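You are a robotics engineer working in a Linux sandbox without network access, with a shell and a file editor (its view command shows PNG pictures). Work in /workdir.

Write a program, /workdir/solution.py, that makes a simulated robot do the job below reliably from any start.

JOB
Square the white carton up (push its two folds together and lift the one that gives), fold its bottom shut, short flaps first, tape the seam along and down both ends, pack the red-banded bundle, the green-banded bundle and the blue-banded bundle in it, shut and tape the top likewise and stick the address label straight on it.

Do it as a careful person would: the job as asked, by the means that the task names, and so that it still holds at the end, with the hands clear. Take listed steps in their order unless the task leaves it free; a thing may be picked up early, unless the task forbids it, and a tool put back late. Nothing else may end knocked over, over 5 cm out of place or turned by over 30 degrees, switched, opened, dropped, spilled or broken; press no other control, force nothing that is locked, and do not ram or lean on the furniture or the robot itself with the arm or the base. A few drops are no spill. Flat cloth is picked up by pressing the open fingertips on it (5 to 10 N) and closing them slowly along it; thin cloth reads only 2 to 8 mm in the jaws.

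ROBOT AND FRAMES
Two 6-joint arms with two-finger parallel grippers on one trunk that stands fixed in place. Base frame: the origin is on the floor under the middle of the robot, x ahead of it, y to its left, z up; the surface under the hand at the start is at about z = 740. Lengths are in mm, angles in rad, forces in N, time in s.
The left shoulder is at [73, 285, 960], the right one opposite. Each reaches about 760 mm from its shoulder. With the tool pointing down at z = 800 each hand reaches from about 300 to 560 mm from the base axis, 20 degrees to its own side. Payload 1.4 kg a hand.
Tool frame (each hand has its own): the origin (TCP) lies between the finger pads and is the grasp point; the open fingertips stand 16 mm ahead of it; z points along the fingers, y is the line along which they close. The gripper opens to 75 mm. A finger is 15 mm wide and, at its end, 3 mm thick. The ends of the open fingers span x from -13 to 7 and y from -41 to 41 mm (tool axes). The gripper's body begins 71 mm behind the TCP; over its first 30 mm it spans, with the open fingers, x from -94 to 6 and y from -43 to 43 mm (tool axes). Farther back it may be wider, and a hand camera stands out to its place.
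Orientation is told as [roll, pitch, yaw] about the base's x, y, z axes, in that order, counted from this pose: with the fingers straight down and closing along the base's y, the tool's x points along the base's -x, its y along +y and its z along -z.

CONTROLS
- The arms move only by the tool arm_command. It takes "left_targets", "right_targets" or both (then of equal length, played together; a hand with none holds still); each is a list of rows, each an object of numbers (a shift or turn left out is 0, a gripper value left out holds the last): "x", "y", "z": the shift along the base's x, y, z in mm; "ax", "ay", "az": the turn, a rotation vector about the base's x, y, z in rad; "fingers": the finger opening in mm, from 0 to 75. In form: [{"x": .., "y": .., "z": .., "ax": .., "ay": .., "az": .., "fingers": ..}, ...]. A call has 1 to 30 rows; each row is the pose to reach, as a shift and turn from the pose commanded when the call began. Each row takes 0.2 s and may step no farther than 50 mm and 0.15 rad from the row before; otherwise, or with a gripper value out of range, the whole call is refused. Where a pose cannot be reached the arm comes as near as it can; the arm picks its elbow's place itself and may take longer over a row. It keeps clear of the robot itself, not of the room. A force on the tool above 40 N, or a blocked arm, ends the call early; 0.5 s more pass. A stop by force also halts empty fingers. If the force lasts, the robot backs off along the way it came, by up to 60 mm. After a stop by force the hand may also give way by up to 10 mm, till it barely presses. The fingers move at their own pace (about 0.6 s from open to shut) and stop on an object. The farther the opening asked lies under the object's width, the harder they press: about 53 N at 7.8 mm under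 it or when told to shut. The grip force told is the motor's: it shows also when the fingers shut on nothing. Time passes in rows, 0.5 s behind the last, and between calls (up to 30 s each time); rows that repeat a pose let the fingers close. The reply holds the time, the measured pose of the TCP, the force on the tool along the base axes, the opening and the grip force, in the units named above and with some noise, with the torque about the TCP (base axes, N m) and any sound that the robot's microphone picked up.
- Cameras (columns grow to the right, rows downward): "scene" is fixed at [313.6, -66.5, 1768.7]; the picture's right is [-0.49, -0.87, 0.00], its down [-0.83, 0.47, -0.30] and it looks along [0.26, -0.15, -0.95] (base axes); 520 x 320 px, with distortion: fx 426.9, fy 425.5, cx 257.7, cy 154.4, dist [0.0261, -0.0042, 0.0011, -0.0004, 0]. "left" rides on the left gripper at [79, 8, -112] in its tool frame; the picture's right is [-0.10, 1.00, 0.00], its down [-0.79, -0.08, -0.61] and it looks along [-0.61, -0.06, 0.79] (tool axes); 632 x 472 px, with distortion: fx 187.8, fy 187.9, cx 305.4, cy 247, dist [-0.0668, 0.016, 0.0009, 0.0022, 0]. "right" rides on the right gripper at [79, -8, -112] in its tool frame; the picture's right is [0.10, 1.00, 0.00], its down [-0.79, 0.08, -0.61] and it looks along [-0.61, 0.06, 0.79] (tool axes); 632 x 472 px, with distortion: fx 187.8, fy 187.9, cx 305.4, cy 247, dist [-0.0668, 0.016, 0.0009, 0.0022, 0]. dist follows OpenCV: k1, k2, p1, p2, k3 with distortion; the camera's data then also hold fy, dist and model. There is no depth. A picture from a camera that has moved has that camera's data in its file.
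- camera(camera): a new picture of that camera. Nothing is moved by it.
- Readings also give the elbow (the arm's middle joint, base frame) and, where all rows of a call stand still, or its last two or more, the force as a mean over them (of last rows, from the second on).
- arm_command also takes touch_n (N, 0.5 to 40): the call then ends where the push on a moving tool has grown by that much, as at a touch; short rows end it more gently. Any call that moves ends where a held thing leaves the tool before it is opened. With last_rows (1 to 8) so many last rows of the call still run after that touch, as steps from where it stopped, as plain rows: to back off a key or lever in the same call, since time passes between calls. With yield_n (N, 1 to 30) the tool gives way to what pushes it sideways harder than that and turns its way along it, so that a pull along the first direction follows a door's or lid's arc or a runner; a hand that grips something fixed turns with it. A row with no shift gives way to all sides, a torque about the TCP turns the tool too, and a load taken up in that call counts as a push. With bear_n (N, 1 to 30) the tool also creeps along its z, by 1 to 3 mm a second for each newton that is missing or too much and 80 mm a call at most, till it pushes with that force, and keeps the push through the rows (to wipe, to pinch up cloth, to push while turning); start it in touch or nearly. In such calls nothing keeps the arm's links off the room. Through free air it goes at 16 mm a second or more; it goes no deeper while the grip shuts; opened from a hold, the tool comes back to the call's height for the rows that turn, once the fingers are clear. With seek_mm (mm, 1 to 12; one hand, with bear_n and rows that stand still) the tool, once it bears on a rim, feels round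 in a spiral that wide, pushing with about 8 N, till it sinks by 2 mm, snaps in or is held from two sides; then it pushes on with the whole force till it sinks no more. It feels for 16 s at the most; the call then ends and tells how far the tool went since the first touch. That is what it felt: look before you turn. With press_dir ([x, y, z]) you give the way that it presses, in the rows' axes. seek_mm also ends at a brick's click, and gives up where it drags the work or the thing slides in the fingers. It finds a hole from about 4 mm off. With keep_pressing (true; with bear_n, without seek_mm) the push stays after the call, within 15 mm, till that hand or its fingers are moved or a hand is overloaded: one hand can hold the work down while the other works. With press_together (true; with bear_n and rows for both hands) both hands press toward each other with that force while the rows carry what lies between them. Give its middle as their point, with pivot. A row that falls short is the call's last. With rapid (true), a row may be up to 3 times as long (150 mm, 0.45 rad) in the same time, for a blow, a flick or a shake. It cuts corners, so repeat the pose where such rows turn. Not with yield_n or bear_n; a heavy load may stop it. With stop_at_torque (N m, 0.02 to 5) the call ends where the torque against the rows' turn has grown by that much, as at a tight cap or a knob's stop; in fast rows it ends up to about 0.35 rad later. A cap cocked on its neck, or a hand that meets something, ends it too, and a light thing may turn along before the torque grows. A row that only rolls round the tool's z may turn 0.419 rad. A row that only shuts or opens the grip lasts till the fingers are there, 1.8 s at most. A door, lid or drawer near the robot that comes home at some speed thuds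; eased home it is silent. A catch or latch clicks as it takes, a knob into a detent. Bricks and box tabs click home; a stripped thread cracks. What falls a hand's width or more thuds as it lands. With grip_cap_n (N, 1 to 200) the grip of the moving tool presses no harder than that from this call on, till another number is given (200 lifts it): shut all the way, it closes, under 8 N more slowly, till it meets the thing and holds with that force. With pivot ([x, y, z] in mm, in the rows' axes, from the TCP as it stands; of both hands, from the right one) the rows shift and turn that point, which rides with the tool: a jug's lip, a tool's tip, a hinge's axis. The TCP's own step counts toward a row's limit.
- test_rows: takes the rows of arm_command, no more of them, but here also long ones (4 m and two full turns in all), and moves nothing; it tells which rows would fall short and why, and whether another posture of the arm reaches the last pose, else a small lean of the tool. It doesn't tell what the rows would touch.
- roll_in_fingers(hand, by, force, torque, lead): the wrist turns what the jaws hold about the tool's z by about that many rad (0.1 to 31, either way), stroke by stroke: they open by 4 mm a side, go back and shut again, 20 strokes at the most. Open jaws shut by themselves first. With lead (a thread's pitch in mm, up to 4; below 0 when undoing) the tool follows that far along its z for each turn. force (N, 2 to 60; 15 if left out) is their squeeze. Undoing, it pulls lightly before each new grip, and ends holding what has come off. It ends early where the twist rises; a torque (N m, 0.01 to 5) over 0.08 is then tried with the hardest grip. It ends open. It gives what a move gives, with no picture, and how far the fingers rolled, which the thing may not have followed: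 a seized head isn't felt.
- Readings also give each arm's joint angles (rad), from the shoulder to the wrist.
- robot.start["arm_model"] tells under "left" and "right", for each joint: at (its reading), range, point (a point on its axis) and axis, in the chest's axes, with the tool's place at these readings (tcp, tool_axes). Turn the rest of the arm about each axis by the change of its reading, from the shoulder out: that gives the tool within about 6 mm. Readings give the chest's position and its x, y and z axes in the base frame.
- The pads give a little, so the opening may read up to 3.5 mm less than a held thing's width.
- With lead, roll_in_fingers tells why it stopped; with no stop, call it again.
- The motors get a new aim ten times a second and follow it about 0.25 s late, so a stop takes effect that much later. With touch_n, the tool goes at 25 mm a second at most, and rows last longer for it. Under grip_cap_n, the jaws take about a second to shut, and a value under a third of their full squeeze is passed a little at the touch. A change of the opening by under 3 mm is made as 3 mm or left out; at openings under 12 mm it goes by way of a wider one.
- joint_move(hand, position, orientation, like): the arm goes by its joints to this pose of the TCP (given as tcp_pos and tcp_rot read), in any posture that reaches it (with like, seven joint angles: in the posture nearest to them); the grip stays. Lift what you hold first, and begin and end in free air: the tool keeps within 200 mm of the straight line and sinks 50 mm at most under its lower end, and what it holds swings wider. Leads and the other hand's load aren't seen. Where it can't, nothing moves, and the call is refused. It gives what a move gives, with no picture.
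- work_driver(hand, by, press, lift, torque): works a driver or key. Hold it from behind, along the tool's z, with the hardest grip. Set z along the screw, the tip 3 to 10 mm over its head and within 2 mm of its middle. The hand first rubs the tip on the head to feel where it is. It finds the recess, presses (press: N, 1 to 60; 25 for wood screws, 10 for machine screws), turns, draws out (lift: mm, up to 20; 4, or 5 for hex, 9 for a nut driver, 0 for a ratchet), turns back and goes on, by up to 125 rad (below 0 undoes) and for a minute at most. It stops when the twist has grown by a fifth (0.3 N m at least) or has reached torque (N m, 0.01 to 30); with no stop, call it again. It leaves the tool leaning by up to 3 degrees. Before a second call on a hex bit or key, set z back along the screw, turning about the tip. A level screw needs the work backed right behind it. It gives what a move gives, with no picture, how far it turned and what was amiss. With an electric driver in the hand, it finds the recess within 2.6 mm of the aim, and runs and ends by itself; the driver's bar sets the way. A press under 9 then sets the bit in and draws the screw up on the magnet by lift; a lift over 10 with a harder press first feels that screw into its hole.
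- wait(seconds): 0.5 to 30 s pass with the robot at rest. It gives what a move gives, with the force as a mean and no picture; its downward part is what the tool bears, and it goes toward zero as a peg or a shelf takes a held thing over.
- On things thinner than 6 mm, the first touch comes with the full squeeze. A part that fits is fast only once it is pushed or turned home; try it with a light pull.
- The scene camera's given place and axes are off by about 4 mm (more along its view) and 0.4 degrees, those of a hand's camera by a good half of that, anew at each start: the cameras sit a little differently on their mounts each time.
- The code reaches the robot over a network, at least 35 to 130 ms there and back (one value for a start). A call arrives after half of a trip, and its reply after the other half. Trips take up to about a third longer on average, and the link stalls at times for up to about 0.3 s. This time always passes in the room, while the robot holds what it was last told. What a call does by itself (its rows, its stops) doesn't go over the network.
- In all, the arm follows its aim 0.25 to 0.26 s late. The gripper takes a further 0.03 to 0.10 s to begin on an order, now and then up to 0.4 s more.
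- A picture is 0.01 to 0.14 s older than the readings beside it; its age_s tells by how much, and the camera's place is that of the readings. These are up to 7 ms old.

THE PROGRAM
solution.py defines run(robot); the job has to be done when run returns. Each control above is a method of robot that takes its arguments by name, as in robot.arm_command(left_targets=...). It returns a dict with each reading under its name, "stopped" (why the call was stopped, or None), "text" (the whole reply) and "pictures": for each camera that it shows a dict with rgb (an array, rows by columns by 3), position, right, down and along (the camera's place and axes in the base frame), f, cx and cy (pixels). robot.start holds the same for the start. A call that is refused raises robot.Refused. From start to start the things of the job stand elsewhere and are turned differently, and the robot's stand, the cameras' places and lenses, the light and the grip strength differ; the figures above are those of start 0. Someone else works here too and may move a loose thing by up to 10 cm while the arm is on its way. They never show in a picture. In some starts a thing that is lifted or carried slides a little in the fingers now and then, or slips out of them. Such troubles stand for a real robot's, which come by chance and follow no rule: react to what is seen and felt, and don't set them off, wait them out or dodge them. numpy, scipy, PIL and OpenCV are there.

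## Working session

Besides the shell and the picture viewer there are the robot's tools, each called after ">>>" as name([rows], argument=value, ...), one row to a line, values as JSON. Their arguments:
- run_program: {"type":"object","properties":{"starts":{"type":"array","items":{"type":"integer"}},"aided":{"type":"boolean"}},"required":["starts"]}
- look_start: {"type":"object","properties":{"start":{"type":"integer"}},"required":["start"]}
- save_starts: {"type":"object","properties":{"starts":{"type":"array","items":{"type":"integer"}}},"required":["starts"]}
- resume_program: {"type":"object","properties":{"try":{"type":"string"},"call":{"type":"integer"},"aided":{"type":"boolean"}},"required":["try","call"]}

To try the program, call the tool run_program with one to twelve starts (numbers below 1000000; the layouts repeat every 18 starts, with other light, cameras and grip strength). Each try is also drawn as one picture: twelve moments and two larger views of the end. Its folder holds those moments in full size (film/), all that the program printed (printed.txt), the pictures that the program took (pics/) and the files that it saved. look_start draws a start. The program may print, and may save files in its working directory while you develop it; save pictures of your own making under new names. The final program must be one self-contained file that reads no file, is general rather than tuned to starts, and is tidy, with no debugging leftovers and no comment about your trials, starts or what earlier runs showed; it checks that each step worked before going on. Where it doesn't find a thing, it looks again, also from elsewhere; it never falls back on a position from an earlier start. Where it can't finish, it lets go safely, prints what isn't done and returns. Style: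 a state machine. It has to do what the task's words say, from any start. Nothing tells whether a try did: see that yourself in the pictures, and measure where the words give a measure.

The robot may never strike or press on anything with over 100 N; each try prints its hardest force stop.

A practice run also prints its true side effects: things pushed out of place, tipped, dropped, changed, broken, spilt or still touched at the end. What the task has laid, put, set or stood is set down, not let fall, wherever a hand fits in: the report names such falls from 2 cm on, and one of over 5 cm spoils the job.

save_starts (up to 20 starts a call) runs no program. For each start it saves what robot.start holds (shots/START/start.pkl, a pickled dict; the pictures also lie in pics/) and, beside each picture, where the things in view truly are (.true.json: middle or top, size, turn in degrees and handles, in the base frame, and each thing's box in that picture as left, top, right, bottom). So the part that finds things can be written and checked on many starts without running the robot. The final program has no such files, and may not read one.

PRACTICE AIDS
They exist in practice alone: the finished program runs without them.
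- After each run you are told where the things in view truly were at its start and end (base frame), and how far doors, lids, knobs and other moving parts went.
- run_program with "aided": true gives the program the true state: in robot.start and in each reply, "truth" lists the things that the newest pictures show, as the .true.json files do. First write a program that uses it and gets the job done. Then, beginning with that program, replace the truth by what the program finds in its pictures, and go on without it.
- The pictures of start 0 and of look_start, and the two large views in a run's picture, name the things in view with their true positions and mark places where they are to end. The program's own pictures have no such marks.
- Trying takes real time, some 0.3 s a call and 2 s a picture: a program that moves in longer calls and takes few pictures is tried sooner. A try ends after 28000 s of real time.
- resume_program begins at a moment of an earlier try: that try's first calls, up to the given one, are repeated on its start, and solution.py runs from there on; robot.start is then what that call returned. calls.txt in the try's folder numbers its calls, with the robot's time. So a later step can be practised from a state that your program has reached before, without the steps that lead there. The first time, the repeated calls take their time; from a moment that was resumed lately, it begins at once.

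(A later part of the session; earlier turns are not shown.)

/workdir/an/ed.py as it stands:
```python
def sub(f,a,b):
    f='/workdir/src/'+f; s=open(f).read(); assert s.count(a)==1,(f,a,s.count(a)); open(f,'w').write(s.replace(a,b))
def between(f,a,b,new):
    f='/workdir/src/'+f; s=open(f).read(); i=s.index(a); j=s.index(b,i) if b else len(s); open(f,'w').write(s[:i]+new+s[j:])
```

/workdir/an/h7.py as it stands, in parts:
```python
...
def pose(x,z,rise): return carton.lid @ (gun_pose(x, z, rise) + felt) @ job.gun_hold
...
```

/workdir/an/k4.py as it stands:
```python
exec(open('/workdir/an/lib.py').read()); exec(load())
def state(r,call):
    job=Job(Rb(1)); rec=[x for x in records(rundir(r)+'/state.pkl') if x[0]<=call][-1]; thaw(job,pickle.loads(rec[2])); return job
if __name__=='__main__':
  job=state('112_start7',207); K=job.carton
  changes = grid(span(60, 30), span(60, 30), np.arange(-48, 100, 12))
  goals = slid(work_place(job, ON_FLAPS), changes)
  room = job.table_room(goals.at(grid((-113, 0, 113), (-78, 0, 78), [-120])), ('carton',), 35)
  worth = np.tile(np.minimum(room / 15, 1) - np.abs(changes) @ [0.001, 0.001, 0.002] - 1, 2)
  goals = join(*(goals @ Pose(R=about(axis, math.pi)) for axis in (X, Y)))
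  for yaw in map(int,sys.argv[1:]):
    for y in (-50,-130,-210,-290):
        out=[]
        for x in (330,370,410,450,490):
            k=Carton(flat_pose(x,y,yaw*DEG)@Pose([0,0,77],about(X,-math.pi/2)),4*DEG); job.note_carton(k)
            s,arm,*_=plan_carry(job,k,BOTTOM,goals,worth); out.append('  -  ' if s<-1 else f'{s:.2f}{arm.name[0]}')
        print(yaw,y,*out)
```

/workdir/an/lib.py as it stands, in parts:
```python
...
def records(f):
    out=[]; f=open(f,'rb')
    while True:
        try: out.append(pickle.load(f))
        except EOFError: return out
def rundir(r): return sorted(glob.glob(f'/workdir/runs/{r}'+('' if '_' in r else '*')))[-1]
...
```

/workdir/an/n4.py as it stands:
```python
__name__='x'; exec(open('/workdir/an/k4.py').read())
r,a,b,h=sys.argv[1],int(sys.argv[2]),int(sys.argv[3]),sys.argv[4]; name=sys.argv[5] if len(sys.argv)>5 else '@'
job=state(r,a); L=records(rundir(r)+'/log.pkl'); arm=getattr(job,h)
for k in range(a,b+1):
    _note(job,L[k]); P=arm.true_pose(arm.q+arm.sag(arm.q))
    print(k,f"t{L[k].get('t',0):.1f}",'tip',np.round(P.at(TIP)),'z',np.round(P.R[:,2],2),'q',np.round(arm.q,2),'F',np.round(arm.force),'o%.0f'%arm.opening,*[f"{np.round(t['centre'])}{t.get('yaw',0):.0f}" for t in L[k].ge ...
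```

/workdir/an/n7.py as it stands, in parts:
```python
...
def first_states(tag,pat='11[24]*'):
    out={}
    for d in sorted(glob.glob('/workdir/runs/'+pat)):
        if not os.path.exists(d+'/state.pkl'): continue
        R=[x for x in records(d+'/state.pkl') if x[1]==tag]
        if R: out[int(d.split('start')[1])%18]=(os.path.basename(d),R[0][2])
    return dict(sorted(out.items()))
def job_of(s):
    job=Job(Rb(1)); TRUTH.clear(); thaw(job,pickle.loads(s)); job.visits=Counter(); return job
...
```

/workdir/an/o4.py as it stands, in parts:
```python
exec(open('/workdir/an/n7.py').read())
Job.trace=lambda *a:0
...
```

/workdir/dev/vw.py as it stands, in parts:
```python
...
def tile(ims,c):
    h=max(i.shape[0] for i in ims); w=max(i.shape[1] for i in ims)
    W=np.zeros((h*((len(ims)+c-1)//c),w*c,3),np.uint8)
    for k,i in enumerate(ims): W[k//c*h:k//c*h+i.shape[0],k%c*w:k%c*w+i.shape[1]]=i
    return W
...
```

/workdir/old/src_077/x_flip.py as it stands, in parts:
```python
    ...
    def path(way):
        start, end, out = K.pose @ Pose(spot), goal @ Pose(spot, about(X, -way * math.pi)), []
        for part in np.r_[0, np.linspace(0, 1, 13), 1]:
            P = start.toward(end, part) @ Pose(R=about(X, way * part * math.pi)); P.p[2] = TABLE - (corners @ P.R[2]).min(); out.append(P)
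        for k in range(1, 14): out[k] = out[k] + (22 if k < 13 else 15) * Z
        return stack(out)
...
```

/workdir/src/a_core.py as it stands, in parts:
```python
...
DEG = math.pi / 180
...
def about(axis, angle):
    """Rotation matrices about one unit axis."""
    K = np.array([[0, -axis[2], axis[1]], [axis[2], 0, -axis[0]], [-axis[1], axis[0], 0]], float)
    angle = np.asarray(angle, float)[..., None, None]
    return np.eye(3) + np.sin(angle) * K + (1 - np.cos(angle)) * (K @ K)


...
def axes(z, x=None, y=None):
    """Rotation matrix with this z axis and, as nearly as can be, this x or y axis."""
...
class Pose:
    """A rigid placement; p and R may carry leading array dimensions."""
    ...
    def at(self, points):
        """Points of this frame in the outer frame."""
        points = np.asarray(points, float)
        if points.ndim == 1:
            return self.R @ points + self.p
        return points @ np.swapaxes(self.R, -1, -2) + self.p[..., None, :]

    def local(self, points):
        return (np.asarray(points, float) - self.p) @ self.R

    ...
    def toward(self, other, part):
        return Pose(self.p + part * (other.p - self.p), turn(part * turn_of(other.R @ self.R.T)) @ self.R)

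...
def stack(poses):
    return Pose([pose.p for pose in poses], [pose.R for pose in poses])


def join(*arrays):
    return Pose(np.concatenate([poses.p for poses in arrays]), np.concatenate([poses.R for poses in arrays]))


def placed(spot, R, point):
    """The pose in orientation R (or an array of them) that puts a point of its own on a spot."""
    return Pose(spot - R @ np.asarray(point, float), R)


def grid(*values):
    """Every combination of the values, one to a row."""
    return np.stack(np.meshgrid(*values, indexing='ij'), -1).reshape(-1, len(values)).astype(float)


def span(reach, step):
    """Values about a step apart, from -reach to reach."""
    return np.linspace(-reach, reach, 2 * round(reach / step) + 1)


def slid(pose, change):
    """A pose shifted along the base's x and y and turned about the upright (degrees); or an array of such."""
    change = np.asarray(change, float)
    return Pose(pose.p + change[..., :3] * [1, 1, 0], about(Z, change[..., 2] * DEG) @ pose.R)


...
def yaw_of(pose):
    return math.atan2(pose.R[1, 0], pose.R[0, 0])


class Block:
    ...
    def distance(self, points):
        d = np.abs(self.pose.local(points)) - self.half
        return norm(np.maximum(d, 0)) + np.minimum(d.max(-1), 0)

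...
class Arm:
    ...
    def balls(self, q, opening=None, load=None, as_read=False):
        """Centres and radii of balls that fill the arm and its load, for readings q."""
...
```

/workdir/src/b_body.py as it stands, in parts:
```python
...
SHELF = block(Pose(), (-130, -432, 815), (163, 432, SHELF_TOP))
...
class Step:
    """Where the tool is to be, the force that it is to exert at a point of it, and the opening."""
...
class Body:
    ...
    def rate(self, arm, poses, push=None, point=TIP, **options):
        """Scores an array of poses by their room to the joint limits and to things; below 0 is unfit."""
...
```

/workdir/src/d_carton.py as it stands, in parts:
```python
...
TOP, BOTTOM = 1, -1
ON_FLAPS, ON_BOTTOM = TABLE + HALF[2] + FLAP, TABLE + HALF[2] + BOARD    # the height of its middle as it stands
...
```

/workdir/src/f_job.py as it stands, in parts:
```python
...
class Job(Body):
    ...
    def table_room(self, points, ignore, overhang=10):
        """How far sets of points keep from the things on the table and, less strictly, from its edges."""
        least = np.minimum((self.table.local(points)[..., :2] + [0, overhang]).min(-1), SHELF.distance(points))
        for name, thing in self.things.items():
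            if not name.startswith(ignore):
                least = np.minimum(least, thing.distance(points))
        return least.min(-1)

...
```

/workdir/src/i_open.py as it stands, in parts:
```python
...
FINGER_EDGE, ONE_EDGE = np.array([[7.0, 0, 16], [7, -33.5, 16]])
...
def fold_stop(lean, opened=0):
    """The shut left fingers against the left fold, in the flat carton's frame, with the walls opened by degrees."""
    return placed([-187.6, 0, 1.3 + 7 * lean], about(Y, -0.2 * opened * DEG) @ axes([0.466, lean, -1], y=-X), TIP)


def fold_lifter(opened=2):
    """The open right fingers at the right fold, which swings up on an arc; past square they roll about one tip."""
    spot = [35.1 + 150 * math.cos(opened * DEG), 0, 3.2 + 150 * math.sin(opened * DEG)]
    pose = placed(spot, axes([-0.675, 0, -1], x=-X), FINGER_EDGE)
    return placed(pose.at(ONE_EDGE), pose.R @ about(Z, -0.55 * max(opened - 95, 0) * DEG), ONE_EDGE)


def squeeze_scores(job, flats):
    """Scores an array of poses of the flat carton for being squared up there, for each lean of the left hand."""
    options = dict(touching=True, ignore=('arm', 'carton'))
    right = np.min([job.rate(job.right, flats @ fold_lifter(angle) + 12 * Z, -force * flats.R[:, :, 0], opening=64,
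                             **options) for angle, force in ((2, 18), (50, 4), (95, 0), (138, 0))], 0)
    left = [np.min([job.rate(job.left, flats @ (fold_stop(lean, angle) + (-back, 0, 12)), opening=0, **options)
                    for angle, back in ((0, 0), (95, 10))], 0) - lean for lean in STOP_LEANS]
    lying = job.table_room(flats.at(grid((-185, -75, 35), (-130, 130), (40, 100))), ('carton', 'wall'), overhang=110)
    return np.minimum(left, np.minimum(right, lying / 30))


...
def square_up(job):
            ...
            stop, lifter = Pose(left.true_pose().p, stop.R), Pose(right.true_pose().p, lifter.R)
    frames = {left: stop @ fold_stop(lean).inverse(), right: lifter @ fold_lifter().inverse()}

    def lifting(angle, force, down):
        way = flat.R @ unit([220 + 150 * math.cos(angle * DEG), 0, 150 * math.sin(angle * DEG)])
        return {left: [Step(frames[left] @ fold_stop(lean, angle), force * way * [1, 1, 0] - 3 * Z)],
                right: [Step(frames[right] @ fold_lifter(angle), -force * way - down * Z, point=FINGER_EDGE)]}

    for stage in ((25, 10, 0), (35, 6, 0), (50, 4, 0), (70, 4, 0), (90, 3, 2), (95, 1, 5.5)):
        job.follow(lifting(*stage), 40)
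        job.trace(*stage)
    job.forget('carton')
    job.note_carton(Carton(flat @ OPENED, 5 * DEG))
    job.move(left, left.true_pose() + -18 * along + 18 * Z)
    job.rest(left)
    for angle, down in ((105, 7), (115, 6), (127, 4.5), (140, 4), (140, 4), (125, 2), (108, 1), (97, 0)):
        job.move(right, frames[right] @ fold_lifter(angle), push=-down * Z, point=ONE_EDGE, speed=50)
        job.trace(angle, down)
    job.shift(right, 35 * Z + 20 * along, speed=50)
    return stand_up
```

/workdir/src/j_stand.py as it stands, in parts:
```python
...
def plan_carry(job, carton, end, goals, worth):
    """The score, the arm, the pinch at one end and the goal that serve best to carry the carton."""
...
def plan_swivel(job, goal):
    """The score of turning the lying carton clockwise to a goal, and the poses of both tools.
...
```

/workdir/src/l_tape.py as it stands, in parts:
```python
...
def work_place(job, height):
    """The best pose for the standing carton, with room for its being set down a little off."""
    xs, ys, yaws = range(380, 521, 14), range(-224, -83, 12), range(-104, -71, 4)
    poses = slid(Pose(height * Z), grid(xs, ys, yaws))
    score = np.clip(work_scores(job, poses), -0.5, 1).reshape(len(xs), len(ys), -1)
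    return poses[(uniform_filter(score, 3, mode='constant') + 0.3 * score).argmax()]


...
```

```bash
cd /workdir && cat > /tmp/e.py <<'E'
import sys; sys.path.insert(0,'/workdir/an')
from ed import *
between('i_open.py','def fold_lifter','def squeeze_scores','''def fold_lifter(opened=2):
    """The open right fingers at the right fold, which swings up on an arc.

    Toward square, one tip goes on pushing while the other steps over the fold, to bear on the wall that lies on top.
    """
    spot = [35.1 + 150 * math.cos(opened * DEG), ONE_EDGE[1], 3.2 + 150 * math.sin(opened * DEG)]
    lift, swing, slant = (np.interp(opened, (50, 65, 85, 95), values)
                          for values in ((0, 14, 15, 9), (0, 0, 35, 35), (0.675, 0.675, 0.35, 0.2)))
    return placed(spot, about(Z, swing * DEG) @ about(X, lift * DEG) @ axes([-slant, 0, -1], x=-X), ONE_EDGE)


''')
sub('i_open.py','((2, 18), (50, 4), (95, 0), (138, 0))','((2, 18), (65, 4), (95, 0), (138, 0))')
sub('i_open.py','''        return {left: [Step(frames[left] @ fold_stop(lean, angle), force * way * [1, 1, 0] - 3 * Z)],
                right: [Step(frames[right] @ fold_lifter(angle), -force * way - down * Z, point=FINGER_EDGE)]}
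''','''        point = FINGER_EDGE if angle < 60 else ONE_EDGE
        return {left: [Step(frames[left] @ fold_stop(lean, angle), force * way * [1, 1, 0] - 3 * Z)],
                right: [Step(frames[right] @ fold_lifter(angle), -force * way - down * Z, point=point)]}
''')
sub('i_open.py','((25, 10, 0), (35, 6, 0), (50, 4, 0), (70, 4, 0), (90, 3, 2), (95, 1, 5.5))','((25, 10, 0), (35, 6, 0), (50, 4, 0), (65, 4, 0), (85, 3, 2), (95, 1, 6))')
sub('i_open.py','((105, 7), (115, 6), (127, 4.5), (140, 4), (140, 4), (125, 2), (108, 1), (97, 0))','((105, 6), (115, 5.5), (127, 4.5), (138, 4), (138, 4), (125, 2), (108, 1), (95, 0))')
sub('i_open.py','push=-down * Z, point=ONE_EDGE, speed=50','push=-down * Z, speed=50')
E
python3 /tmp/e.py; cat an/o4.py; cat > an/p2.py <<'E'
exec(open('/workdir/an/n7.py').read())
for r in ('117_start114','117_start122'):
    R=[x for x in records(rundir(r)+'/state.pkl') if x[1]=='stand_up']
    job=job_of(R[1][2]); carton=job.carton
    print(r,np.round(carton.pose.p),round(yaw_of(carton.pose)/DEG),'work',np.round(work_place(job,ON_FLAPS).p),round(yaw_of(work_place(job,ON_FLAPS))/DEG))
    changes = grid(span(60, 30), span(60, 30), np.arange(-48, 100, 12))
    goals = slid(work_place(job, ON_FLAPS), changes)
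    room = job.table_room(goals.at(grid((-113, 0, 113), (-78, 0, 78), [-120])), ('carton',), 35)
    worth = np.tile(np.minimum(room / 15, 1) - np.abs(changes) @ [0.001, 0.001, 0.002] - 1, 2)
    goals = join(*(goals @ Pose(R=about(axis, math.pi)) for axis in (X, Y)))
    print(plan_carry(job, carton, BOTTOM, goals, worth)[0])
    for angle, drift in grid((25, 35, 45, 55), (-1, 0, 1)):
        goal = slid(carton.pose, (0, 0, -angle)) + about(Z, -angle / 2 * DEG) @ carton.pose.R[:, 2] * angle * drift
        ease, tools = plan_swivel(job, goal)
        own=job.carton.at(Pose()); path = stack([job.carton.pose.toward(goal, part) for part in np.linspace(0, 1, 5)])
        room = job.table_room(path[1:].at(own.balls()[:, :3]), ('carton',), 140).min()
        sc=[job.rate(a,tools[a],opening=0,ignore=('arm','carton')) for a in job.arms]
        print(angle,drift,round(ease,2),'room',round(room),[f'{s.min():.2f}@{s.argmin()}' for s in sc],round(plan_carry(job, carton.at(slid(goal, (-12, 0, 6))), BOTTOM, goals, worth)[0],2))
E
python3 an/p2.py & python3 an/o4.py; wait; grep -h "stand " runs/117_start1*/printed.txt | cut -c1-70 | sed 's/  */ /g' | uniq
```

```text
exec(open('/workdir/an/n7.py').read())
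Job.trace=lambda *a:0
def lifter(opened,pitch=0):
    spot = [35.1 + 150 * math.cos(opened * DEG), 0, 3.2 + 150 * math.sin(opened * DEG)]
    return placed(spot, about(Y,-pitch*DEG)@axes([-0.675, 0, -1], x=-X), FINGER_EDGE)
print(lifter(90,34).R[:,2])
xs, ys, yaws = range(290, 471, 12), range(-340, -87, 12), range(-116, -79, 4)
goals = slid(Pose(TABLE * Z), grid(xs, ys, yaws))
for n,(r,s) in first_states('shelve',"11[246]*").items():
    job=job_of(s); job.forget('bundle'); base=np.clip(opening_scores(job,goals),-0.1,1); out=[]
    ok=base>0
    for name,keys in (("now",[]),):
        sc=base.copy()
        for a,p in keys: sc[ok]=np.minimum(sc[ok],job.rate(job.right,goals[ok]@lifter(a,p)+12*Z,opening=64,touching=True,ignore=('arm','carton')))
        sm=uniform_filter(np.clip(sc,-.1,1).reshape(len(xs),len(ys),-1),3,mode='constant').ravel(); G=goals[sm.argmax()]
        out.append(f"{name} {sm.max():.2f} ({G.p[0]:.0f},{G.p[1]:.0f},{yaw_of(G)/DEG:.0f})")
    print(n,*out,flush=True)
[-0.  0. -1.]
0 now 0.85 (386,-280,-104)
1 now 0.87 (434,-184,-104)
2 now 0.93 (386,-232,-100)
3 now 0.92 (362,-244,-108)
4 now 0.91 (374,-244,-104)
117_start114 [ 365. -115.  817.] -100 work [ 380. -224.  868.] -100
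-9.0
25.0 -1.0 0.35 room 9 ['1.00@0', '1.00@0'] -9.0
25.0 0.0 0.0 room 0 ['1.00@0', '1.00@0'] 0.82
25.0 1.0 -0.05 room -1 ['1.00@0', '1.00@0'] 1.16
35.0 -1.0 -0.15 room -4 ['1.00@0', '1.00@0'] 0.68
35.0 0.0 0.0 room 0 ['1.00@0', '1.00@0'] 1.16
35.0 1.0 -0.39 room -10 ['1.00@0', '1.00@0'] 1.16
45.0 -1.0 -0.04 room -1 ['1.00@0', '1.00@0'] 1.16
45.0 0.0 -0.02 room 0 ['1.00@0', '1.00@0'] 1.16
45.0 1.0 -0.4 room -10 ['1.00@0', '1.00@0'] 1.16
55.0 -1.0 -0.2 room -5 ['1.00@0', '1.00@0'] 0.82
55.0 0.0 -0.12 room -3 ['1.00@0', '1.00@0'] 1.16
55.0 1.0 -0.39 room -10 ['1.00@0', '1.00@0'] 1.16
117_start122 [ 365. -109.  817.] -100 work [ 380. -224.  868.] -100
-9.0
25.0 -1.0 0.59 room 15 ['1.00@0', '1.00@0'] -9.0
25.0 0.0 -0.0 room 0 ['1.00@0', '1.00@0'] 0.82
25.0 1.0 -0.04 room -1 ['1.00@0', '1.00@0'] 1.16
35.0 -1.0 0.18 room 4 ['1.00@0', '1.00@0'] 0.8
35.0 0.0 -0.0 room 0 ['1.00@0', '1.00@0'] 1.16
35.0 1.0 -0.38 room -9 ['1.00@0', '1.00@0'] 1.16
45.0 -1.0 0.05 room 1 ['1.00@0', '1.00@0'] 1.16
45.0 0.0 0.02 room 1 ['1.00@0', '1.00@0'] 1.16
45.0 1.0 -0.38 room -10 ['1.00@0', '1.00@0'] 1.16
55.0 -1.0 -0.05 room -1 ['1.00@0', '1.00@0'] 0.82
55.0 0.0 -0.14 room -3 ['0.99@7', '1.00@0'] 0.82
55.0 1.0 -0.38 room -10 ['0.83@7', '1.00@0'] 1.16
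5 now 0.86 (386,-100,-104)
6 now 0.63 (350,-196,-104)
7 now 0.96 (422,-112,-104)
8 now 0.31 (350,-196,-108)
9 now 0.99 (374,-172,-108)
10 now 0.99 (386,-220,-100)
11 now 1.00 (398,-148,-104)
12 now 0.88 (422,-208,-100)
13 now 0.47 (350,-196,-108)
14 now 0.55 (350,-196,-104)
15 now 0.90 (362,-232,-104)
16 now 0.77 (362,-220,-108)
17 now 0.67 (410,-268,-104)
 [155] stand 0.82 -9 | [ 409. -163. 818.] yaw -108 [ 0. -1. -0.] th
 [160] stand -9.0 -9.12 | [ 362. -115. 818.] yaw -100 [ 0. -1. 0.]
 [168] stand -9.0 -9.12 | [ 362. -115. 818.] yaw -100 [ 0. -1. 0.]
 [178] stand -9.0 -9.12 | [ 362. -115. 818.] yaw -100 [ 0. -1. 0.]
 [189] stand -9.0 -9.12 | [ 362. -115. 818.] yaw -100 [ 0. -1. 0.]
 [175] stand 1.0 -9 | [423. -15. 818.] yaw -100 [ 0. -1. 0.] th 81 
 [169] stand -9.0 1.04 | [ 374. -102. 818.] yaw -104 [ 0. -1. 0.] 
 [182] stand 1.16 -9 | [374. -98. 818.] yaw -125 [-0. -1. 0.] th 80
 [183] stand 1.16 -9 | [404. -98. 818.] yaw -105 [ 0. -1. 0.] th 84
 [175] stand 1.16 -9 | [ 425. -145. 818.] yaw -107 [ 0. -1. 0.] th
 [157] stand -9.0 1.04 | [ 374. -112. 818.] yaw -103 [ 0. -1. 0.] 
 [168] stand 1.16 -9 | [ 397. -118. 818.] yaw -124 [-0. -1. 0.] th
 [167] stand -9.0 -9.12 | [ 367. -110. 818.] yaw -101 [ 0. -1. 0.]
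 [175] stand -9.0 -9.12 | [ 367. -110. 818.] yaw -101 [ 0. -1. -0.]
 [183] stand -9.0 -9.12 | [ 366. -110. 818.] yaw -101 [ 0. -1. -0.]
 [194] stand -9.0 -9.12 | [ 367. -110. 818.] yaw -101 [ 0. -1. 0.]
 [154] stand 0.82 -9 | [ 393. -146. 818.] yaw -105 [ 0. -1. 0.] th
 [173] stand 1.16 -9 | [ 423. -136. 818.] yaw -107 [ 0. -1. 0.] th
```

```bash
cd /workdir && cat > an/p3.py <<'E'
exec(open('/workdir/an/n7.py').read())
for r in ('117_start114','117_start122'):
    R=[x for x in records(rundir(r)+'/state.pkl') if x[1]=='stand_up']
    job=job_of(R[1][2]); carton=job.carton
    for angle, drift in grid((0,25, 35, 45), (-1,-0.5, 0)):
        goal = slid(carton.pose, (0, 0, -angle)) + about(Z, -angle / 2 * DEG) @ carton.pose.R[:, 2] * angle * drift
        own=job.carton.at(Pose()); path = stack([job.carton.pose.toward(goal, part) for part in np.linspace(0, 1, 5)])
        P=path[1:].at(own.balls()[:, :3])
        d={n:t.distance(P).min() for n,t in job.things.items() if not n.startswith('carton')}; d['shelf']=SHELF.distance(P).min()
        L=job.table.local(P); d['tx']=L[...,0].min(); d['ty']=L[...,1].min()+140
        print(angle,drift,np.round(goal.p),{n:round(v) for n,v in d.items() if v<30})
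E
python3 an/p3.py; cat src/k_shut.py
```

```text
0.0 -1.0 [ 365. -115.  817.] {}
0.0 -0.5 [ 365. -115.  817.] {}
0.0 0.0 [ 365. -115.  817.] {}
25.0 -1.0 [ 342. -105.  817.] {'label sheet': 22, 'bundle blue': 9, 'shelf': 14}
25.0 -0.5 [ 353. -110.  817.] {'label sheet': 10, 'bundle blue': 20, 'shelf': 26}
25.0 0.0 [ 365. -115.  817.] {'label sheet': 0, 'feeder foot': 21}
35.0 -1.0 [334. -99. 817.] {'label sheet': 21, 'bundle blue': -4, 'shelf': 4}
35.0 -0.5 [ 349. -107.  817.] {'label sheet': 8, 'feeder foot': 22, 'bundle blue': 12, 'shelf': 19}
35.0 0.0 [ 365. -115.  817.] {'label sheet': 0, 'feeder head': 17, 'feeder foot': 6, 'bundle blue': 27}
45.0 -1.0 [327. -91. 817.] {'label sheet': 19, 'bundle red': 7, 'bundle blue': -1, 'shelf': 0}
45.0 -0.5 [ 346. -103.  817.] {'label sheet': 11, 'feeder foot': 13, 'bundle red': 29, 'bundle blue': 11, 'shelf': 19}
45.0 0.0 [ 365. -115.  817.] {'label sheet': 4, 'feeder head': 17, 'feeder foot': 0, 'bundle blue': 28}
0.0 -1.0 [ 365. -109.  817.] {}
0.0 -0.5 [ 365. -109.  817.] {}
0.0 0.0 [ 365. -109.  817.] {}
25.0 -1.0 [342. -99. 817.] {'label sheet': 21, 'bundle blue': 15, 'shelf': 15}
25.0 -0.5 [ 353. -104.  817.] {'label sheet': 9, 'bundle blue': 26, 'shelf': 26}
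25.0 0.0 [ 365. -109.  817.] {'label sheet': 0, 'feeder head': 29, 'feeder foot': 20}
35.0 -1.0 [334. -93. 817.] {'label sheet': 20, 'bundle blue': 4, 'shelf': 5}
35.0 -0.5 [ 350. -101.  817.] {'label sheet': 7, 'feeder foot': 21, 'bundle blue': 20, 'shelf': 20}
35.0 0.0 [ 365. -109.  817.] {'label sheet': 0, 'feeder head': 16, 'feeder foot': 5}
45.0 -1.0 [327. -85. 817.] {'label sheet': 17, 'bundle green': 8, 'bundle blue': 7, 'shelf': 1}
45.0 -0.5 [346. -97. 817.] {'label sheet': 9, 'feeder foot': 13, 'bundle green': 30, 'bundle blue': 21, 'shelf': 20}
45.0 0.0 [ 365. -109.  817.] {'label sheet': 3, 'feeder head': 16, 'feeder foot': 1}


# ---------------------------------------------------------------- folding the flaps shut

HEEL_TIP, HEEL_WAY = np.array([-12.0, 0, 15]), unit([81.0, 0, 80])      # the ridge behind the shut fingers
SPRUNG = 47 * DEG                                                       # where a flap rests that has been shut
SHUT = {(side, TOP): math.pi / 2 for side in SIDES}
LID_GUESSES = [SHUT | {(side, TOP): SPRUNG for side in sides} for sides in ((), ('front',), ('back',), SIDES)]
PADDLE = np.array([-40, 65.0, -58])                                     # on the broad back of an open finger
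SHORT_STROKE = [(12, 17, 35, 7.5), (25, 15, 35, 8), (40, 12, 35, 7.5), (55, 8, 35, 7), (70, 2, 30, 6.5),
                (85, -6, 25, 6.5), (96, -14, 20, 7), (104, -21, 18, 7),
                (104, -21, 18, 7)]                                      # the flap's angle, the heel's slope and overlap, the force
LONG_STROKE = [(12, 12, 9.5), (25, 10, 10.5), (37, 8, 11), (50, 6, 11.5), (60, 4, 10.5), (72, 2, 9.5), (83, 0, 9),
               (90, 0, 10)]                                             # the flap's angle, the paddle's roll, the force


def heel_step(spot, way, slope, back, push, yaw=0, roll=0):
    """The heel on a spot, some way back from the fingertips, which point along a way and rise by a slope."""
    ahead = about(Z, yaw * DEG) @ way * math.cos(slope * DEG) + Z * math.sin(slope * DEG)
    R = axes(ahead, x=Z) @ about(Z, roll * DEG) @ axes(HEEL_WAY, x=X).T
    point = HEEL_TIP - back * HEEL_WAY - Y * np.sign(R[2, 1]) * (3 + 0.22 * back) * min(1, abs(roll) / 15)
    return Step(placed(spot, R, point), push, 0, point)


def short_stroke(carton, side, yaw=0, roll=0, shift=0):
    """The heel bears on the free edge of a short flap, and slides it in and down from where it stands."""
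    way, now = -carton.wall(side).R[:, 2], carton.angles[side, TOP] / DEG
    stages = [stage for stage in SHORT_STROKE if stage[0] > now + 8]
    stages = [(now, stages[0][1], 35, force) for force in (3, 6.5)] + stages
    return [heel_step(carton.flap(side, TOP, angle * DEG).at([shift, FLAP, BOARD]) - 8 * Z * (angle < 90), way, slope,
                      back, force * (0.15 * way * (angle < 80) - Z), yaw, roll) for angle, slope, back, force in stages]


def long_step(carton, side, angle, roll, force):
    """The left paddle bears on the left end of a long flap's free edge."""
    along, inward = carton.pose.R[:, 0], -carton.wall(side).R[:, 2]
    R = axes(along - 0.14 * Z, y=-Z) @ about(Z, -SIDES[side][1] * roll * DEG)
    spot = carton.flap(side, TOP, angle * DEG).at([0, FLAP, BOARD]) - 90 * along
    return Step(placed(spot, R, PADDLE), force * (0.12 * inward - Z), 75, PADDLE)


def long_stroke(carton, side):
    """The paddle slides a long flap in and down from where it stands."""
    now = carton.angles[side, TOP] / DEG
    stages = [stage for stage in LONG_STROKE if stage[0] > min(now, 70) + 6]
    return [long_step(carton, side, *stage) for stage in [(now, stages[0][1], force) for force in (3, 7)] + stages]


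def bridge_step(carton, height, force, back=0, aside=0):
    """The right heel across the free edges of both short flaps."""
    return heel_step(carton.lid.at([back - 3, 25 + aside, height]), -carton.pose.R[:, 0], 0, 59, -force * Z, 0, -8)


def latch_step(carton, height, force):
    """The right fingertips on the folded front flap."""
    return heel_step(carton.lid.at([65, -32, height]), -carton.pose.R[:, 0], -14, 0, -force * Z, 0, -8)


def bear(job, arm, steps, settled=3):
    """Goes through steps that press down, harder where the tool lags behind and less hard where it runs ahead."""
    extra = 0.0
    for number, step in enumerate(steps):
        for _ in range(3):
            job.follow({arm: [Step(step.pose, step.push - extra * Z, step.fingers, step.point)]}, 60)
            if number > 2 and number % 2: job.trace(number, round(extra, 1))
            behind = lag(arm)[2] * (number >= settled)
            extra = np.clip(extra + 0.12 * behind, -1, 3.5)
            if behind < 9:
                break


def fold_short(job):
    """Breaks the creases of the short flaps, so that they stay half folded."""
    carton = job.carton
    side = next((side for side in SHORT if carton.angles[side, TOP] < 49 * DEG), None)
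    if not side or carton.closing:
        return fold_long
    arm, options = job.left if side == 'left' else job.right, grid(span(30, 10), span(45, 15), span(25, 25))
    poses = stack([stack([step.pose for step in short_stroke(carton, side, *one)[1::2]]) for one in options])
    score = np.minimum(job.rate(arm, poses, opening=0, ignore=('arm', 'carton')),
                       hand_room(carton, poses, 0, ('carton ' + side,)) / 15).min(1)
    chosen = options[(score - np.abs(options) @ [1 / 200, 1 / 300, 1 / 300]).argmax()]
    job.rest(job.other(arm))
    carton = hover(job, arm, lambda seen: short_stroke(seen, side, *chosen)[0].pose + 28 * Z, 0)
    steps = short_stroke(carton, side, *chosen)
    bear(job, arm, steps)
    job.follow({arm: [Step(steps[-4].pose), Step(steps[-5].pose + 55 * Z)]}, 80)
    job.note_carton(job.carton.folded({(side, TOP): 55 * DEG}))
    job.rest(job.left)
    find_carton(job, {side: (-6, 80)})
    return fold_short if side == 'left' else line_up


def fold_down(job, side, upto=90):
    """Brings the left hand over a long flap and folds it. Gives the steps beyond an angle, which are left out."""
    eye = job.right if side == 'front' else job.left
    steps = long_stroke(hover(job, job.left, lambda seen: long_stroke(seen, side)[0].pose + 25 * Z, 75, eye), side)
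    later = sum(stage[0] > upto for stage in LONG_STROKE)
    bear(job, job.left, steps[:len(steps) - later])
    return steps[len(steps) - later:]


def holds_lid(job):
    """Whether the left hand still bears on the shut flaps."""
    return job.left.aim.push is not None and abs(lag(job.left)[2]) < 12


def fold_long(job):
    """Holds the short flaps down and folds the long ones over them; the left hand stays to keep all shut."""
    left, right = job.arms
    if not job.carton.closing:
        carton = hover(job, right, lambda seen: bridge_step(seen, 85, 0).pose, 0)
        bear(job, right, [bridge_step(carton, *mark) for mark in ((45, 1), (30, 4, -7), (15, 7, -13), (0, 11, -15))])
        if lag(right)[2] > 10:
            raise Failed('the short flaps do not go down')
        job.note_carton(job.carton.folded({(side, TOP): 95 * DEG for side in SHORT}))
        steps = fold_down(job, 'front', 50)
        job.follow({right: [bridge_step(carton, *mark) for mark in ((8, 0, -10), (45, 0, 25, 8), (100, 0, 80, 10))]}, 80)
        bear(job, left, steps, 0)
    else:
        fold_down(job, 'front')
    job.note_carton(job.carton.folded({(side, TOP): math.pi / 2 for side in (*SHORT, 'front')}))
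    carton = hover(job, right, lambda seen: latch_step(seen, 30, 0).pose, 0)
    bear(job, right, [latch_step(carton, 4, force) for force in (3, 11)])
    job.follow({left: [Step(left.true_pose()), Step(left.true_pose() + 100 * Z)]}, 100)
    fold_down(job, 'back')
    job.move(left, left.aim.pose, push=-12 * Z, point=PADDLE)
    job.follow({right: [latch_step(carton, height, 0) for height in (4, 50)]}, 80)
    job.note_carton(job.carton.folded(SHUT))
    carton = find_carton(job, guesses=LID_GUESSES)
    job.trace('shut')
    if not holds_lid(job) or min(carton.angles[side, TOP] for side in LONG) < 80 * DEG:
        raise Failed('the long flaps are not held shut')
    return swing


def review_flaps(job):
    """Sees how the flaps stand after they had to be let go."""
    eased = {(side, TOP): min(job.carton.angles[side, TOP], 55 * DEG) for side in SIDES}
    guesses = [eased, eased | {('front', TOP): SPRUNG}, LID_GUESSES[-1], SHUT]
    find_carton(job, {} if job.carton.closing else dict.fromkeys(SHORT, (-6, 80)), guesses)
    return line_up
```

```bash
cd /workdir && python3 - <<'E'
import sys; sys.path.insert(0,'/workdir/an')
from ed import *
sub('j_stand.py','grid((25, 35, 45, 55), (-1, 0, 1))','grid((25, 35, 45, 55), (-1, -0.6, 0, 0.5, 1))')
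E
for r in 124 116; do echo == $r; awk '/-> stand_up/{p=1} p' runs/117_start$r/printed.txt | sed 's/  */ /g; s/L-*0 R-*0 F-*0 B-*0//' | cut -c1-170 | grep -v sight_carton | sed -n 1,36p; done; grep -n "def work_place" -B32 -A22 src/*.py | cut -d- -f3- | cut -c1-140
```

```text
== 124
[149] -> stand_up t=282 real=467
 find_carton (1 -2 -1 y-0.1 s-1 0 -0 1 -0)
 [154] stand 0.82 -9 | [ 393. -146. 818.] yaw -105 [ 0. -1. 0.] th 83  | l2,-0,1 r-1,-0,1
 [162] at the flap | [ 423. -136. 818.] yaw -107 [-0. -1. 0.] th 83  f5 | l2,-0,0 r0,1,-1
 FAIL 164 Failed the carton's flap was not gripped at: stand_up:2015 < carry_carton:1934
stand_up: the carton's flap was not gripped
[167] -> stand_up t=330 real=554
 find_carton (0 -1 -1 y-0.4 s-0 -0 1 0 -0)
 [173] stand 1.16 -9 | [ 423. -136. 818.] yaw -107 [ 0. -1. 0.] th 83  f5 | l0,0,-0 r-1,0,-2
 [180] at the flap | [ 423. -136. 818.] yaw -107 [ 0. -1. -0.] th 83  f5 | l1,0,-0 r0,1,-0
 [182] lifted | [ 422. -139. 831.] yaw -107 [-0.11 -0.99 -0. ] th 91  f5 | l1,0,-0 r4,5,-0
 [184] carried | [ 389. -232. 887.] yaw -102 [ 0.1 -0.01 0.99] th 94 L-0 R-6 F5 B1 | l0,-0,-0 r-0,-1,-1
 [186] down | [ 388. -226. 867.] yaw -101 th 95 L-0 R0 F5 B1 | l1,-0,-0 r-0,-2,-2
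 [188] let go | [ 388. -226. 866.] yaw -101 th 95 L-0 R0 F5 B1 | l1,-0,-0 r1,0,-1
[188] -> line_up t=383 real=638
 find_carton (-0 0 1 y-0.3 s0 1 1 0 1)
 [192] line up -0.29 0.11 [ 380. -224. 867.5] -100 | [ 389. -226. 866.] yaw -101 th 95 L-0 R0 F5 B1 | l1,-0,-0 r1,1,-1
[192] -> fold_short t=0 real=671
 [201] 3 0.0 | [ 384. -250. 866.] yaw -102 th 96 L2 R0 F5 B1 | l-5,2,2 r1,1,-2
 [205] 5 3.5 | [ 378. -280. 866.] yaw -102 th 89 L3 R0 F6 B1 | l-5,7,28 r1,1,-2
 [206] 5 3.5 | [ 378. -280. 866.] yaw -102 th 89 L3 R0 F6 B1 | l-5,7,28 r1,1,-2
 [207] 5 3.5 | [ 378. -280. 866.] yaw -102 th 89 L3 R0 F6 B1 | l-5,7,28 r1,1,-2
STOP 211 stopped in row 3 (left hand): the arm was blocked (hand on something outside); the commanded pose is now the measured one
 FAIL 213 Stopped a move was cut short: stopped in row 3 (left hand): the arm was blocked (hand on something outside); the commanded pose is now the measured one at: fold
fold_short: a move was cut short: stopped in row 3 (left hand): the arm was blocked (hand on something outside); the commanded pose is now the measured one
[216] -> review_flaps t=435 real=718
 find_carton (-0 -1 1 y0.2 s-0 0 2 0 2)
[222] -> line_up t=0 real=771
 find_carton (-0 0 1 y-0.2 s1 1 1 0 1)
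 [226] line up -7.29 0.11 [ 380. -224. 867.5] -100 | [ 379. -301. 866.] yaw -102 th 86 L1 R0 F6 B1 | l-1,1,1 r1,-1,-0
 [234] at the flap | [ 379. -301. 866.] yaw -102 th 86 L1 R0 F6 B1 | l1,0,-6 r0,1,-2
 [236] lifted | [ 376. -310. 899.] yaw -101 [ 0. -0.03 1. ] th 94 L1 R0 F4 B1 | l0,1,-0 r0,1,-2
 [238] carried | [ 374. -236. 898.] yaw -100 [-0. -0.03 1. ] th 95 L1 R0 F4 B1 | l-1,2,-1 r0,1,-1
 [240] down | [ 373. -231. 870.] yaw -100 [-0.01 -0.03 1. ] th 95 L1 R0 F4 B1 | l-4,-1,0 r0,1,-1
 [242] let go | [ 371. -231. 866.] yaw -99 th 95 L1 R0 F5 B1 | l1,4,3 r0,1,-1
[242] -> line_up t=512 real=827
== 116
[164] -> stand_up t=319 real=530
 find_carton (4 4 -1 y-0.6 s6 1 1 3 -0)
 [169] stand -9.0 1.04 | [ 374. -102. 818.] yaw -104 [ 0. -1. 0.] th 83  | l1,2,-1 r0,-0,1
 [173] swivelled | [374. -98. 818.] yaw -125 [-0. -1. 0.] th 80  | l-1,4,-1 r1,4,-1
[173] -> stand_up t=362 real=598
 find_carton (13 10 -1 y-1.0 s13 -0 2 0 -0)
 [182] stand 1.16 -9 | [374. -98. 818.] yaw -125 [-0. -1. 0.] th 80  | l-1,2,2 r1,2,-0
 [190] at the flap | [377. -97. 818.] yaw -125 [ 0. -1. 0.] th 82  f21 | l-1,2,2 r5,9,2
 [192] lifted | [382. -90. 831.] yaw -126 [-0.16 -0.99 0.01] th 77  f20 | l-1,2,2 r5,8,3
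 [194] carried | [ 393. -219. 890.] yaw -113 [ 0.11 -0. 0.99] th 98 L-0 R-6 F20 B1 | l-1,2,-1 r1,-1,-0
 [196] down | [ 397. -213. 868.] yaw -113 th 98 L-0 R-1 F20 B1 | l-1,2,-2 r1,-1,-3
 [198] let go | [ 396. -213. 866.] yaw -113 th 98 L-0 R-1 F20 B1 | l-1,2,-2 r2,-1,-3
[198] -> line_up t=422 real=680
 find_carton (-2 -0 1 y-0.4 s1 2 1 -21 1)
 [205] line up -11.51 0.23 [ 380. -212. 867.5] -100 | [ 397. -213. 866.] yaw -113 th 98 L-1 R-1 F20 B1 | l-1,2,-2 r-1,-0,-1
 [213] at the flap | [ 397. -213. 866.] yaw -113 th 98 L-1 R-1 F20 B1 | l1,-0,-0 r1,-2,-1
 FAIL 215 Failed the carton's flap was not gripped at: line_up:2034 < carry_carton:1934
line_up: the carton's flap was not gripped
[218] -> line_up t=471 real=750
 find_carton (-1 -3 1 y-0.4 s-1 1 2 -20 3)
 [222] line up -11.73 0.23 [ 380. -212. 867.5] -100 | [ 397. -213. 866.] yaw -113 th 98 L-1 R-1 F20 B1 | l-1,1,-2 r0,0,-0
 [229] at the flap | [ 397. -213. 866.] yaw -113 th 98 L-1 R-1 F20 B1 | l1,1,-1 r-1,1,-1
 [231] lifted | [ 422. -216. 897.] yaw -106 [-0.03 0.12 0.99] th 100 L-1 R-1 F7 B1 | l3,-2,-4 r-1,0,-1
 [233] carried | [ 384. -213. 898.] yaw -99 [-0.03 0.11 0.99] th 100 L-1 R-1 F7 B1 | l-1,-1,-2 r-1,1,-1
 [235] down | [ 386. -216. 876.] yaw -99 [-0.01 0.12 0.99] th 100 L-1 R-1 F7 B1 | l1,1,3 r-1,1,-1
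 [237] let go | [ 380. -211. 866.] yaw -95 th 100 L-1 R-1 F12 B1 | l2,1,1 r-1,1,-1
[237] -> line_up t=511 real=804
 find_carton (1 -5 1 y-0.5 s-1 2 2 -9 4)
 [242] line up -0.36 0.23 [ 380. -212. 867.5] -100 | [ 380. -211. 866.] yaw -95 th 100 L-1 R-1 F12 B1 | l1,1,-3 r1,1,-1
 [251] at the flap | [ 380. -211. 866.] yaw -95 th 100 L-1 R-1 F12 B1 | l2,-0,2 r-0,-1,-0
 [253] lifted | [ 382. -208. 891.] yaw -95 th 100 L-1 R-1 F4 B1 | l2,-0,-2 r-0,-1,-0
 [255] carried | [ 382. -206. 898.] yaw -100 [-0.01 0.03 1. ] th 100 L-1 R-1 F4 B1 | l0,-0,4 r-0,-1,-0
 [257] down | [ 382. -208. 869.] yaw -100 th 100 L-1 R-1 F4 B1 | l1,0,4 r-0,-1,-0
 [259] let go | [ 380. -207. 866.] yaw -100 th 100 L-1 R-1 F12 B1 | l4,3,1 r-0,-1,-0
[259] -> line_up t=555 real=863
 find_carton (1 -4 1 y-0.1 s0 1 4 -1 6)
    return placed([x, 0, z], about(Y, rise * DEG) @ about(X, math.pi / 2), ROLLER)


def held_balls(grip, balls):
    return np.column_stack([grip.local(balls[:, :3]), balls[:, 3]])


def taping_scores(job, poses):
    """Scores an array of poses of the standing carton for the gun's getting round it."""
    grip = gun_grip(tilt=-3)
    track = stack([Carton(Pose()).lid @ gun_pose(*mark) @ grip for mark in TAPE_TRACK])
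    score = job.rate(job.right, poses[:, None] @ track, opening=22, load=held_balls(grip, GUN_BALLS),
                     ignore=('arm', 'carton')).min(1)
    foot = poses.at(grid((-113, 0, 113), (-78, 0, 78), [0])) * [1, 1, 0] + (TABLE + 30) * Z
    crossing = (poses.p[:, 1] + 235) / 100      # farther to the right, the forearms meet as the left end is taped
    return np.min([score, job.table_room(foot, ('carton',), 45) / 25, crossing], 0)


def work_scores(job, poses):
    """Scores an array of poses of the standing carton for being packed, shut and taped there."""
    carton = Carton(Pose())
    tasks = [(job.left, [long_step(carton, side, angle, roll, 0).pose + 20 * Z * (angle == 0)
                         for side in LONG for angle, roll in ((0, 12), (90, 0))], 75),
             (job.right, [bridge_step(carton, 85, 0).pose, bridge_step(carton, 0, 0).pose,
                          latch_step(carton, 4, 0).pose], 0)]
    if poses.p[0, 2] < ON_FLAPS - 30:
        tasks.append((job.right, [packing_path(colour)[k] @ PACK_GRIPS[colour][0] for colour in BANDS for k in (0, -1)], 60))
    scores = [job.rate(arm, poses[:, None] @ stack(keys), opening=opening, load=NO_LOAD, ignore=('arm', 'carton')).min(1)
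              for arm, keys, opening in tasks]
    return np.min(scores + [taping_scores(job, poses)], 0)


src/l_tape.py:44:def work_place(job, height):
    """The best pose for the standing carton, with room for its being set down a little off."""
    xs, ys, yaws = range(380, 521, 14), range(-224, -83, 12), range(-104, -71, 4)
    poses = slid(Pose(height * Z), grid(xs, ys, yaws))
    score = np.clip(work_scores(job, poses), -0.5, 1).reshape(len(xs), len(ys), -1)
    return poses[(uniform_filter(score, 3, mode='constant') + 0.3 * score).argmax()]


def swing(job):
    """Swings the shut carton about its left end, where the left hand holds it, if the gun would not get round it."""
    arm, carton, angles = job.right, job.carton, span(24, 2)
    pivot = Pose(carton.pose.at(-95 * X))
    swings = pivot @ Pose(R=about(Z, angles * DEG)) @ pivot.inverse()
    scores = np.minimum(taping_scores(job, swings @ carton.pose), 0.9)
    best = (uniform_filter(scores, 3) - np.abs(angles) / 200).argmax()
    job.trace('swing', np.round(scores[::2], 1), angles[best])
    if scores[angles == 0] > min(0.5, scores[best] - 0.15):
        return take_gun
    wall = carton.wall('front' if angles[best] > 0 else 'back')
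    out = wall.R[:, 2]
    poses = join(*(placed(wall.at([0, up, BOARD + 10]) + 90 * carton.pose.R[:, 0], TURNS, TIP) for up in (0, 28)))
    gaps = hand_room(carton, poses, 0)
    poses = (poses + -gaps[:, None] * out)[gaps > -6]
```

```bash
cd /workdir && awk '/-> stand_up/{p=1} p' runs/117_start116/printed.txt | grep sight_carton | head -8; awk '/-> stand_up/{p=1} p' runs/117_start124/printed.txt | grep sight_carton | head -3; python3 an/n4.py 117_start124 153 164 right; python3 an/n4.py 117_start116 183 191 right; cat an/k4.py | head -30; grep -n "def true_box" -A22 src/dbg.py
```

```text
   sight_carton 166r (5 7 -1 y-0.4 s8 0 1 2 -0)
   sight_carton 169r (3 2 -1 y-0.7 s4 1 1 3 -0)
   sight_carton 176r (4 -1 -1 y-0.5 s2 2 2 3 -0)
   sight_carton 179r (10 5 -1 y-0.8 s9 1 2 2 -0)
   sight_carton 182r (12 10 -1 y-0.8 s12 0 2 2 -0)
   sight_carton 184r None
   sight_carton 200r None
   sight_carton 202r (0 1 1 y-0.2 s-0 3 0 -21 2)
   sight_carton 151r (2 -3 -1 y-0.3 s-1 0 -0 1 0)
   sight_carton 154r (-0 -5 -1 y0.3 s-3 0 0 1 0)
   sight_carton 156r None
153 t295.2 tip [ 250. -115.  956.] z [ 0.65 -0.36 -0.67] q [ 1.39  0.17  2.07  1.25  2.35 -0.88] F [ 1. -0. -0.] o64
154 t0.0 tip [ 250. -115.  956.] z [ 0.65 -0.36 -0.67] q [ 1.39  0.17  2.07  1.25  2.35 -0.88] F [ 1. -0. -0.] o64
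155 t308.5 tip [317.  -2. 838.] z [ 0.36  0.04 -0.93] q [ 1.1   0.35  2.06  0.51  1.87 -1.7 ] F [-0.  1.  2.] o30
156 t0.0 tip [317.  -2. 838.] z [ 0.36  0.04 -0.93] q [ 1.1   0.35  2.06  0.51  1.87 -1.7 ] F [-0.  1.  2.] o30
157 t309.8 tip [315.  -2. 836.] z [ 0.35  0.04 -0.93] q [ 1.1   0.35  2.06  0.52  1.86 -1.7 ] F [-0.  0.  2.] o30
158 t310.9 tip [303. -19. 819.] z [ 0.3  -0.01 -0.95] q [ 1.1   0.37  2.09  0.55  1.84 -1.7 ] F [ 1. -0. -0.] o30
159 t311.7 tip [307. -15. 821.] z [ 0.31  0.   -0.95] q [ 1.1   0.37  2.09  0.53  1.84 -1.71] F [-2. -0. -2.] o30
160 t312.4 tip [309. -11. 827.] z [ 0.33  0.02 -0.95] q [ 1.1   0.36  2.08  0.53  1.84 -1.71] F [-1. -0. -1.] o30
161 t313.8 tip [323.  -6. 795.] z [ 0.34  0.03 -0.94] q [ 1.07  0.46  2.09  0.39  1.84 -1.73] F [-1.  2. -0.] o30
162 t314.6 tip [320. -10. 788.] z [ 0.32  0.02 -0.95] q [ 1.07  0.47  2.1   0.38  1.84 -1.74] F [-1. -5. -0.] o30
163 t315.7 tip [322. -10. 787.] z [ 0.32  0.02 -0.95] q [ 1.06  0.47  2.1   0.38  1.84 -1.74] F [-1.  0. -0.] o0
164 t316.6 tip [308. -11. 820.] z [ 0.31  0.01 -0.95] q [ 1.1   0.38  2.08  0.53  1.84 -1.71] F [ 1. -0. -2.] o30
183 t399.3 tip [351.  84. 870.] z [ 0.69 -0.02 -0.72] q [ 1.29  0.7   1.54  0.6   2.34 -1.2 ] F [-1.  4.  6.] o30
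184 t0.0 tip [351.  84. 870.] z [ 0.69 -0.02 -0.72] q [ 1.29  0.7   1.54  0.6   2.34 -1.2 ] F [-1.  4.  6.] o30
185 t400.8 tip [351.  84. 870.] z [ 0.69 -0.02 -0.72] q [ 1.29  0.7   1.54  0.59  2.34 -1.2 ] F [-2.  1.  6.] o30
186 t401.7 tip [346.  71. 851.] z [ 0.67 -0.07 -0.74] q [ 1.29  0.73  1.55  0.62  2.34 -1.2 ] F [-2. -1.  9.] o30
187 t402.4 tip [350.  62. 847.] z [ 0.66 -0.1  -0.74] q [ 1.27  0.73  1.57  0.63  2.34 -1.2 ] F [-2.  1.  6.] o30
188 t403.3 tip [349.  61. 846.] z [ 0.67 -0.1  -0.74] q [ 1.28  0.74  1.56  0.64  2.34 -1.18] F [-2. -3.  7.] o30
189 t404.6 tip [364.  48. 786.] z [ 0.6  -0.12 -0.79] q [ 1.21  0.85  1.59  0.52  2.26 -1.23] F [-1. -0.  2.] o30
190 t405.6 tip [369.  60. 801.] z [ 0.63 -0.09 -0.77] q [ 1.22  0.83  1.58  0.5   2.28 -1.26] F [ 0. -1. -0.] o30
191 t406.7 tip [370.  62. 803.] z [ 0.63 -0.08 -0.77] q [ 1.22  0.82  1.58  0.49  2.28 -1.26] F [ 1.  2. -0.] o3
exec(open('/workdir/an/lib.py').read()); exec(load())
def state(r,call):
    job=Job(Rb(1)); rec=[x for x in records(rundir(r)+'/state.pkl') if x[0]<=call][-1]; thaw(job,pickle.loads(rec[2])); return job
if __name__=='__main__':
  job=state('112_start7',207); K=job.carton
  changes = grid(span(60, 30), span(60, 30), np.arange(-48, 100, 12))
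  goals = slid(work_place(job, ON_FLAPS), changes)
  room = job.table_room(goals.at(grid((-113, 0, 113), (-78, 0, 78), [-120])), ('carton',), 35)
  worth = np.tile(np.minimum(room / 15, 1) - np.abs(changes) @ [0.001, 0.001, 0.002] - 1, 2)
  goals = join(*(goals @ Pose(R=about(axis, math.pi)) for axis in (X, Y)))
  for yaw in map(int,sys.argv[1:]):
    for y in (-50,-130,-210,-290):
        out=[]
        for x in (330,370,410,450,490):
            k=Carton(flat_pose(x,y,yaw*DEG)@Pose([0,0,77],about(X,-math.pi/2)),4*DEG); job.note_carton(k)
            s,arm,*_=plan_carry(job,k,BOTTOM,goals,worth); out.append('  -  ' if s<-1 else f'{s:.2f}{arm.name[0]}')
        print(yaw,y,*out)
77:def true_box(T):
78-    """The carton as the truth has it, upright, or None"""
79-    K = Carton(Pose()); A, B = [], []
80-    th = [t['now'] if 'back' not in n else 180 - t['now'] for U in (T, TRUTH) for n, t in U.items() if 'wall' in n and 'now' in t]
81-    if not th: return None
82-    K.skew = (90 - th[0]) * DEG
83-    for side in SIDES:
84-        ts = {'front': 'back', 'back': 'front'}.get(side, side); t = T.get(f'white carton {ts} wall')
85-        if t: A.append(K.wall(side).at([0, 0, 1.5])); B.append(t['centre'])
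86-        for end, e in ((1, 'top'), (-1, 'bottom')):
87-            n = f'white carton {ts} {e} flap'; t = T.get(n) or TRUTH.get(n)
88-            if t: K.angles[side, end] = t['now'] * DEG
89-            if n in T: A.append(K.flap(side, end).at([0, 38.5, 1.5])); B.append(t['centre'])
90-    if len(A) < 3: return None
91-    A, B = np.array(A), np.array(B); R = Rotation.align_vectors(B - B.mean(0), A - A.mean(0))[0].as_matrix()
92-    K.pose = Pose(B.mean(0) - R @ A.mean(0), R); fit_ = np.abs(K.pose.at(A) - B).max()
93-    if abs(R[2, 2]) > 0.7: K = K.righted()
94-    K.fit = fit_; K.n = len(A); return K
95-def box_text(K):
96-    if K is None: return 'no box'
97-    P = K.pose; fl = ' '.join(f"{s[0].upper()}{a / DEG:.0f}" for (s, e), a in K.angles.items() if e > 0) + ''.join(f" {s[0]}{a / DEG:.0f}" for (s, e), a in K.angles.items() if e < 0 and 3 < abs(a / DEG) < 86)
98-    return f"{np.round(P.p)} yaw {yaw_of(P) / DEG:.0f} {'' if P.R[2, 2] > 0.9995 else np.round(P.R[2], 2)} th {90 - K.skew / DEG:.0f} {fl}" + (f" fit {K.fit:.0f}" if getattr(K, 'fit', 0) > 4 else '')
99-def kdiff(K, T):
```

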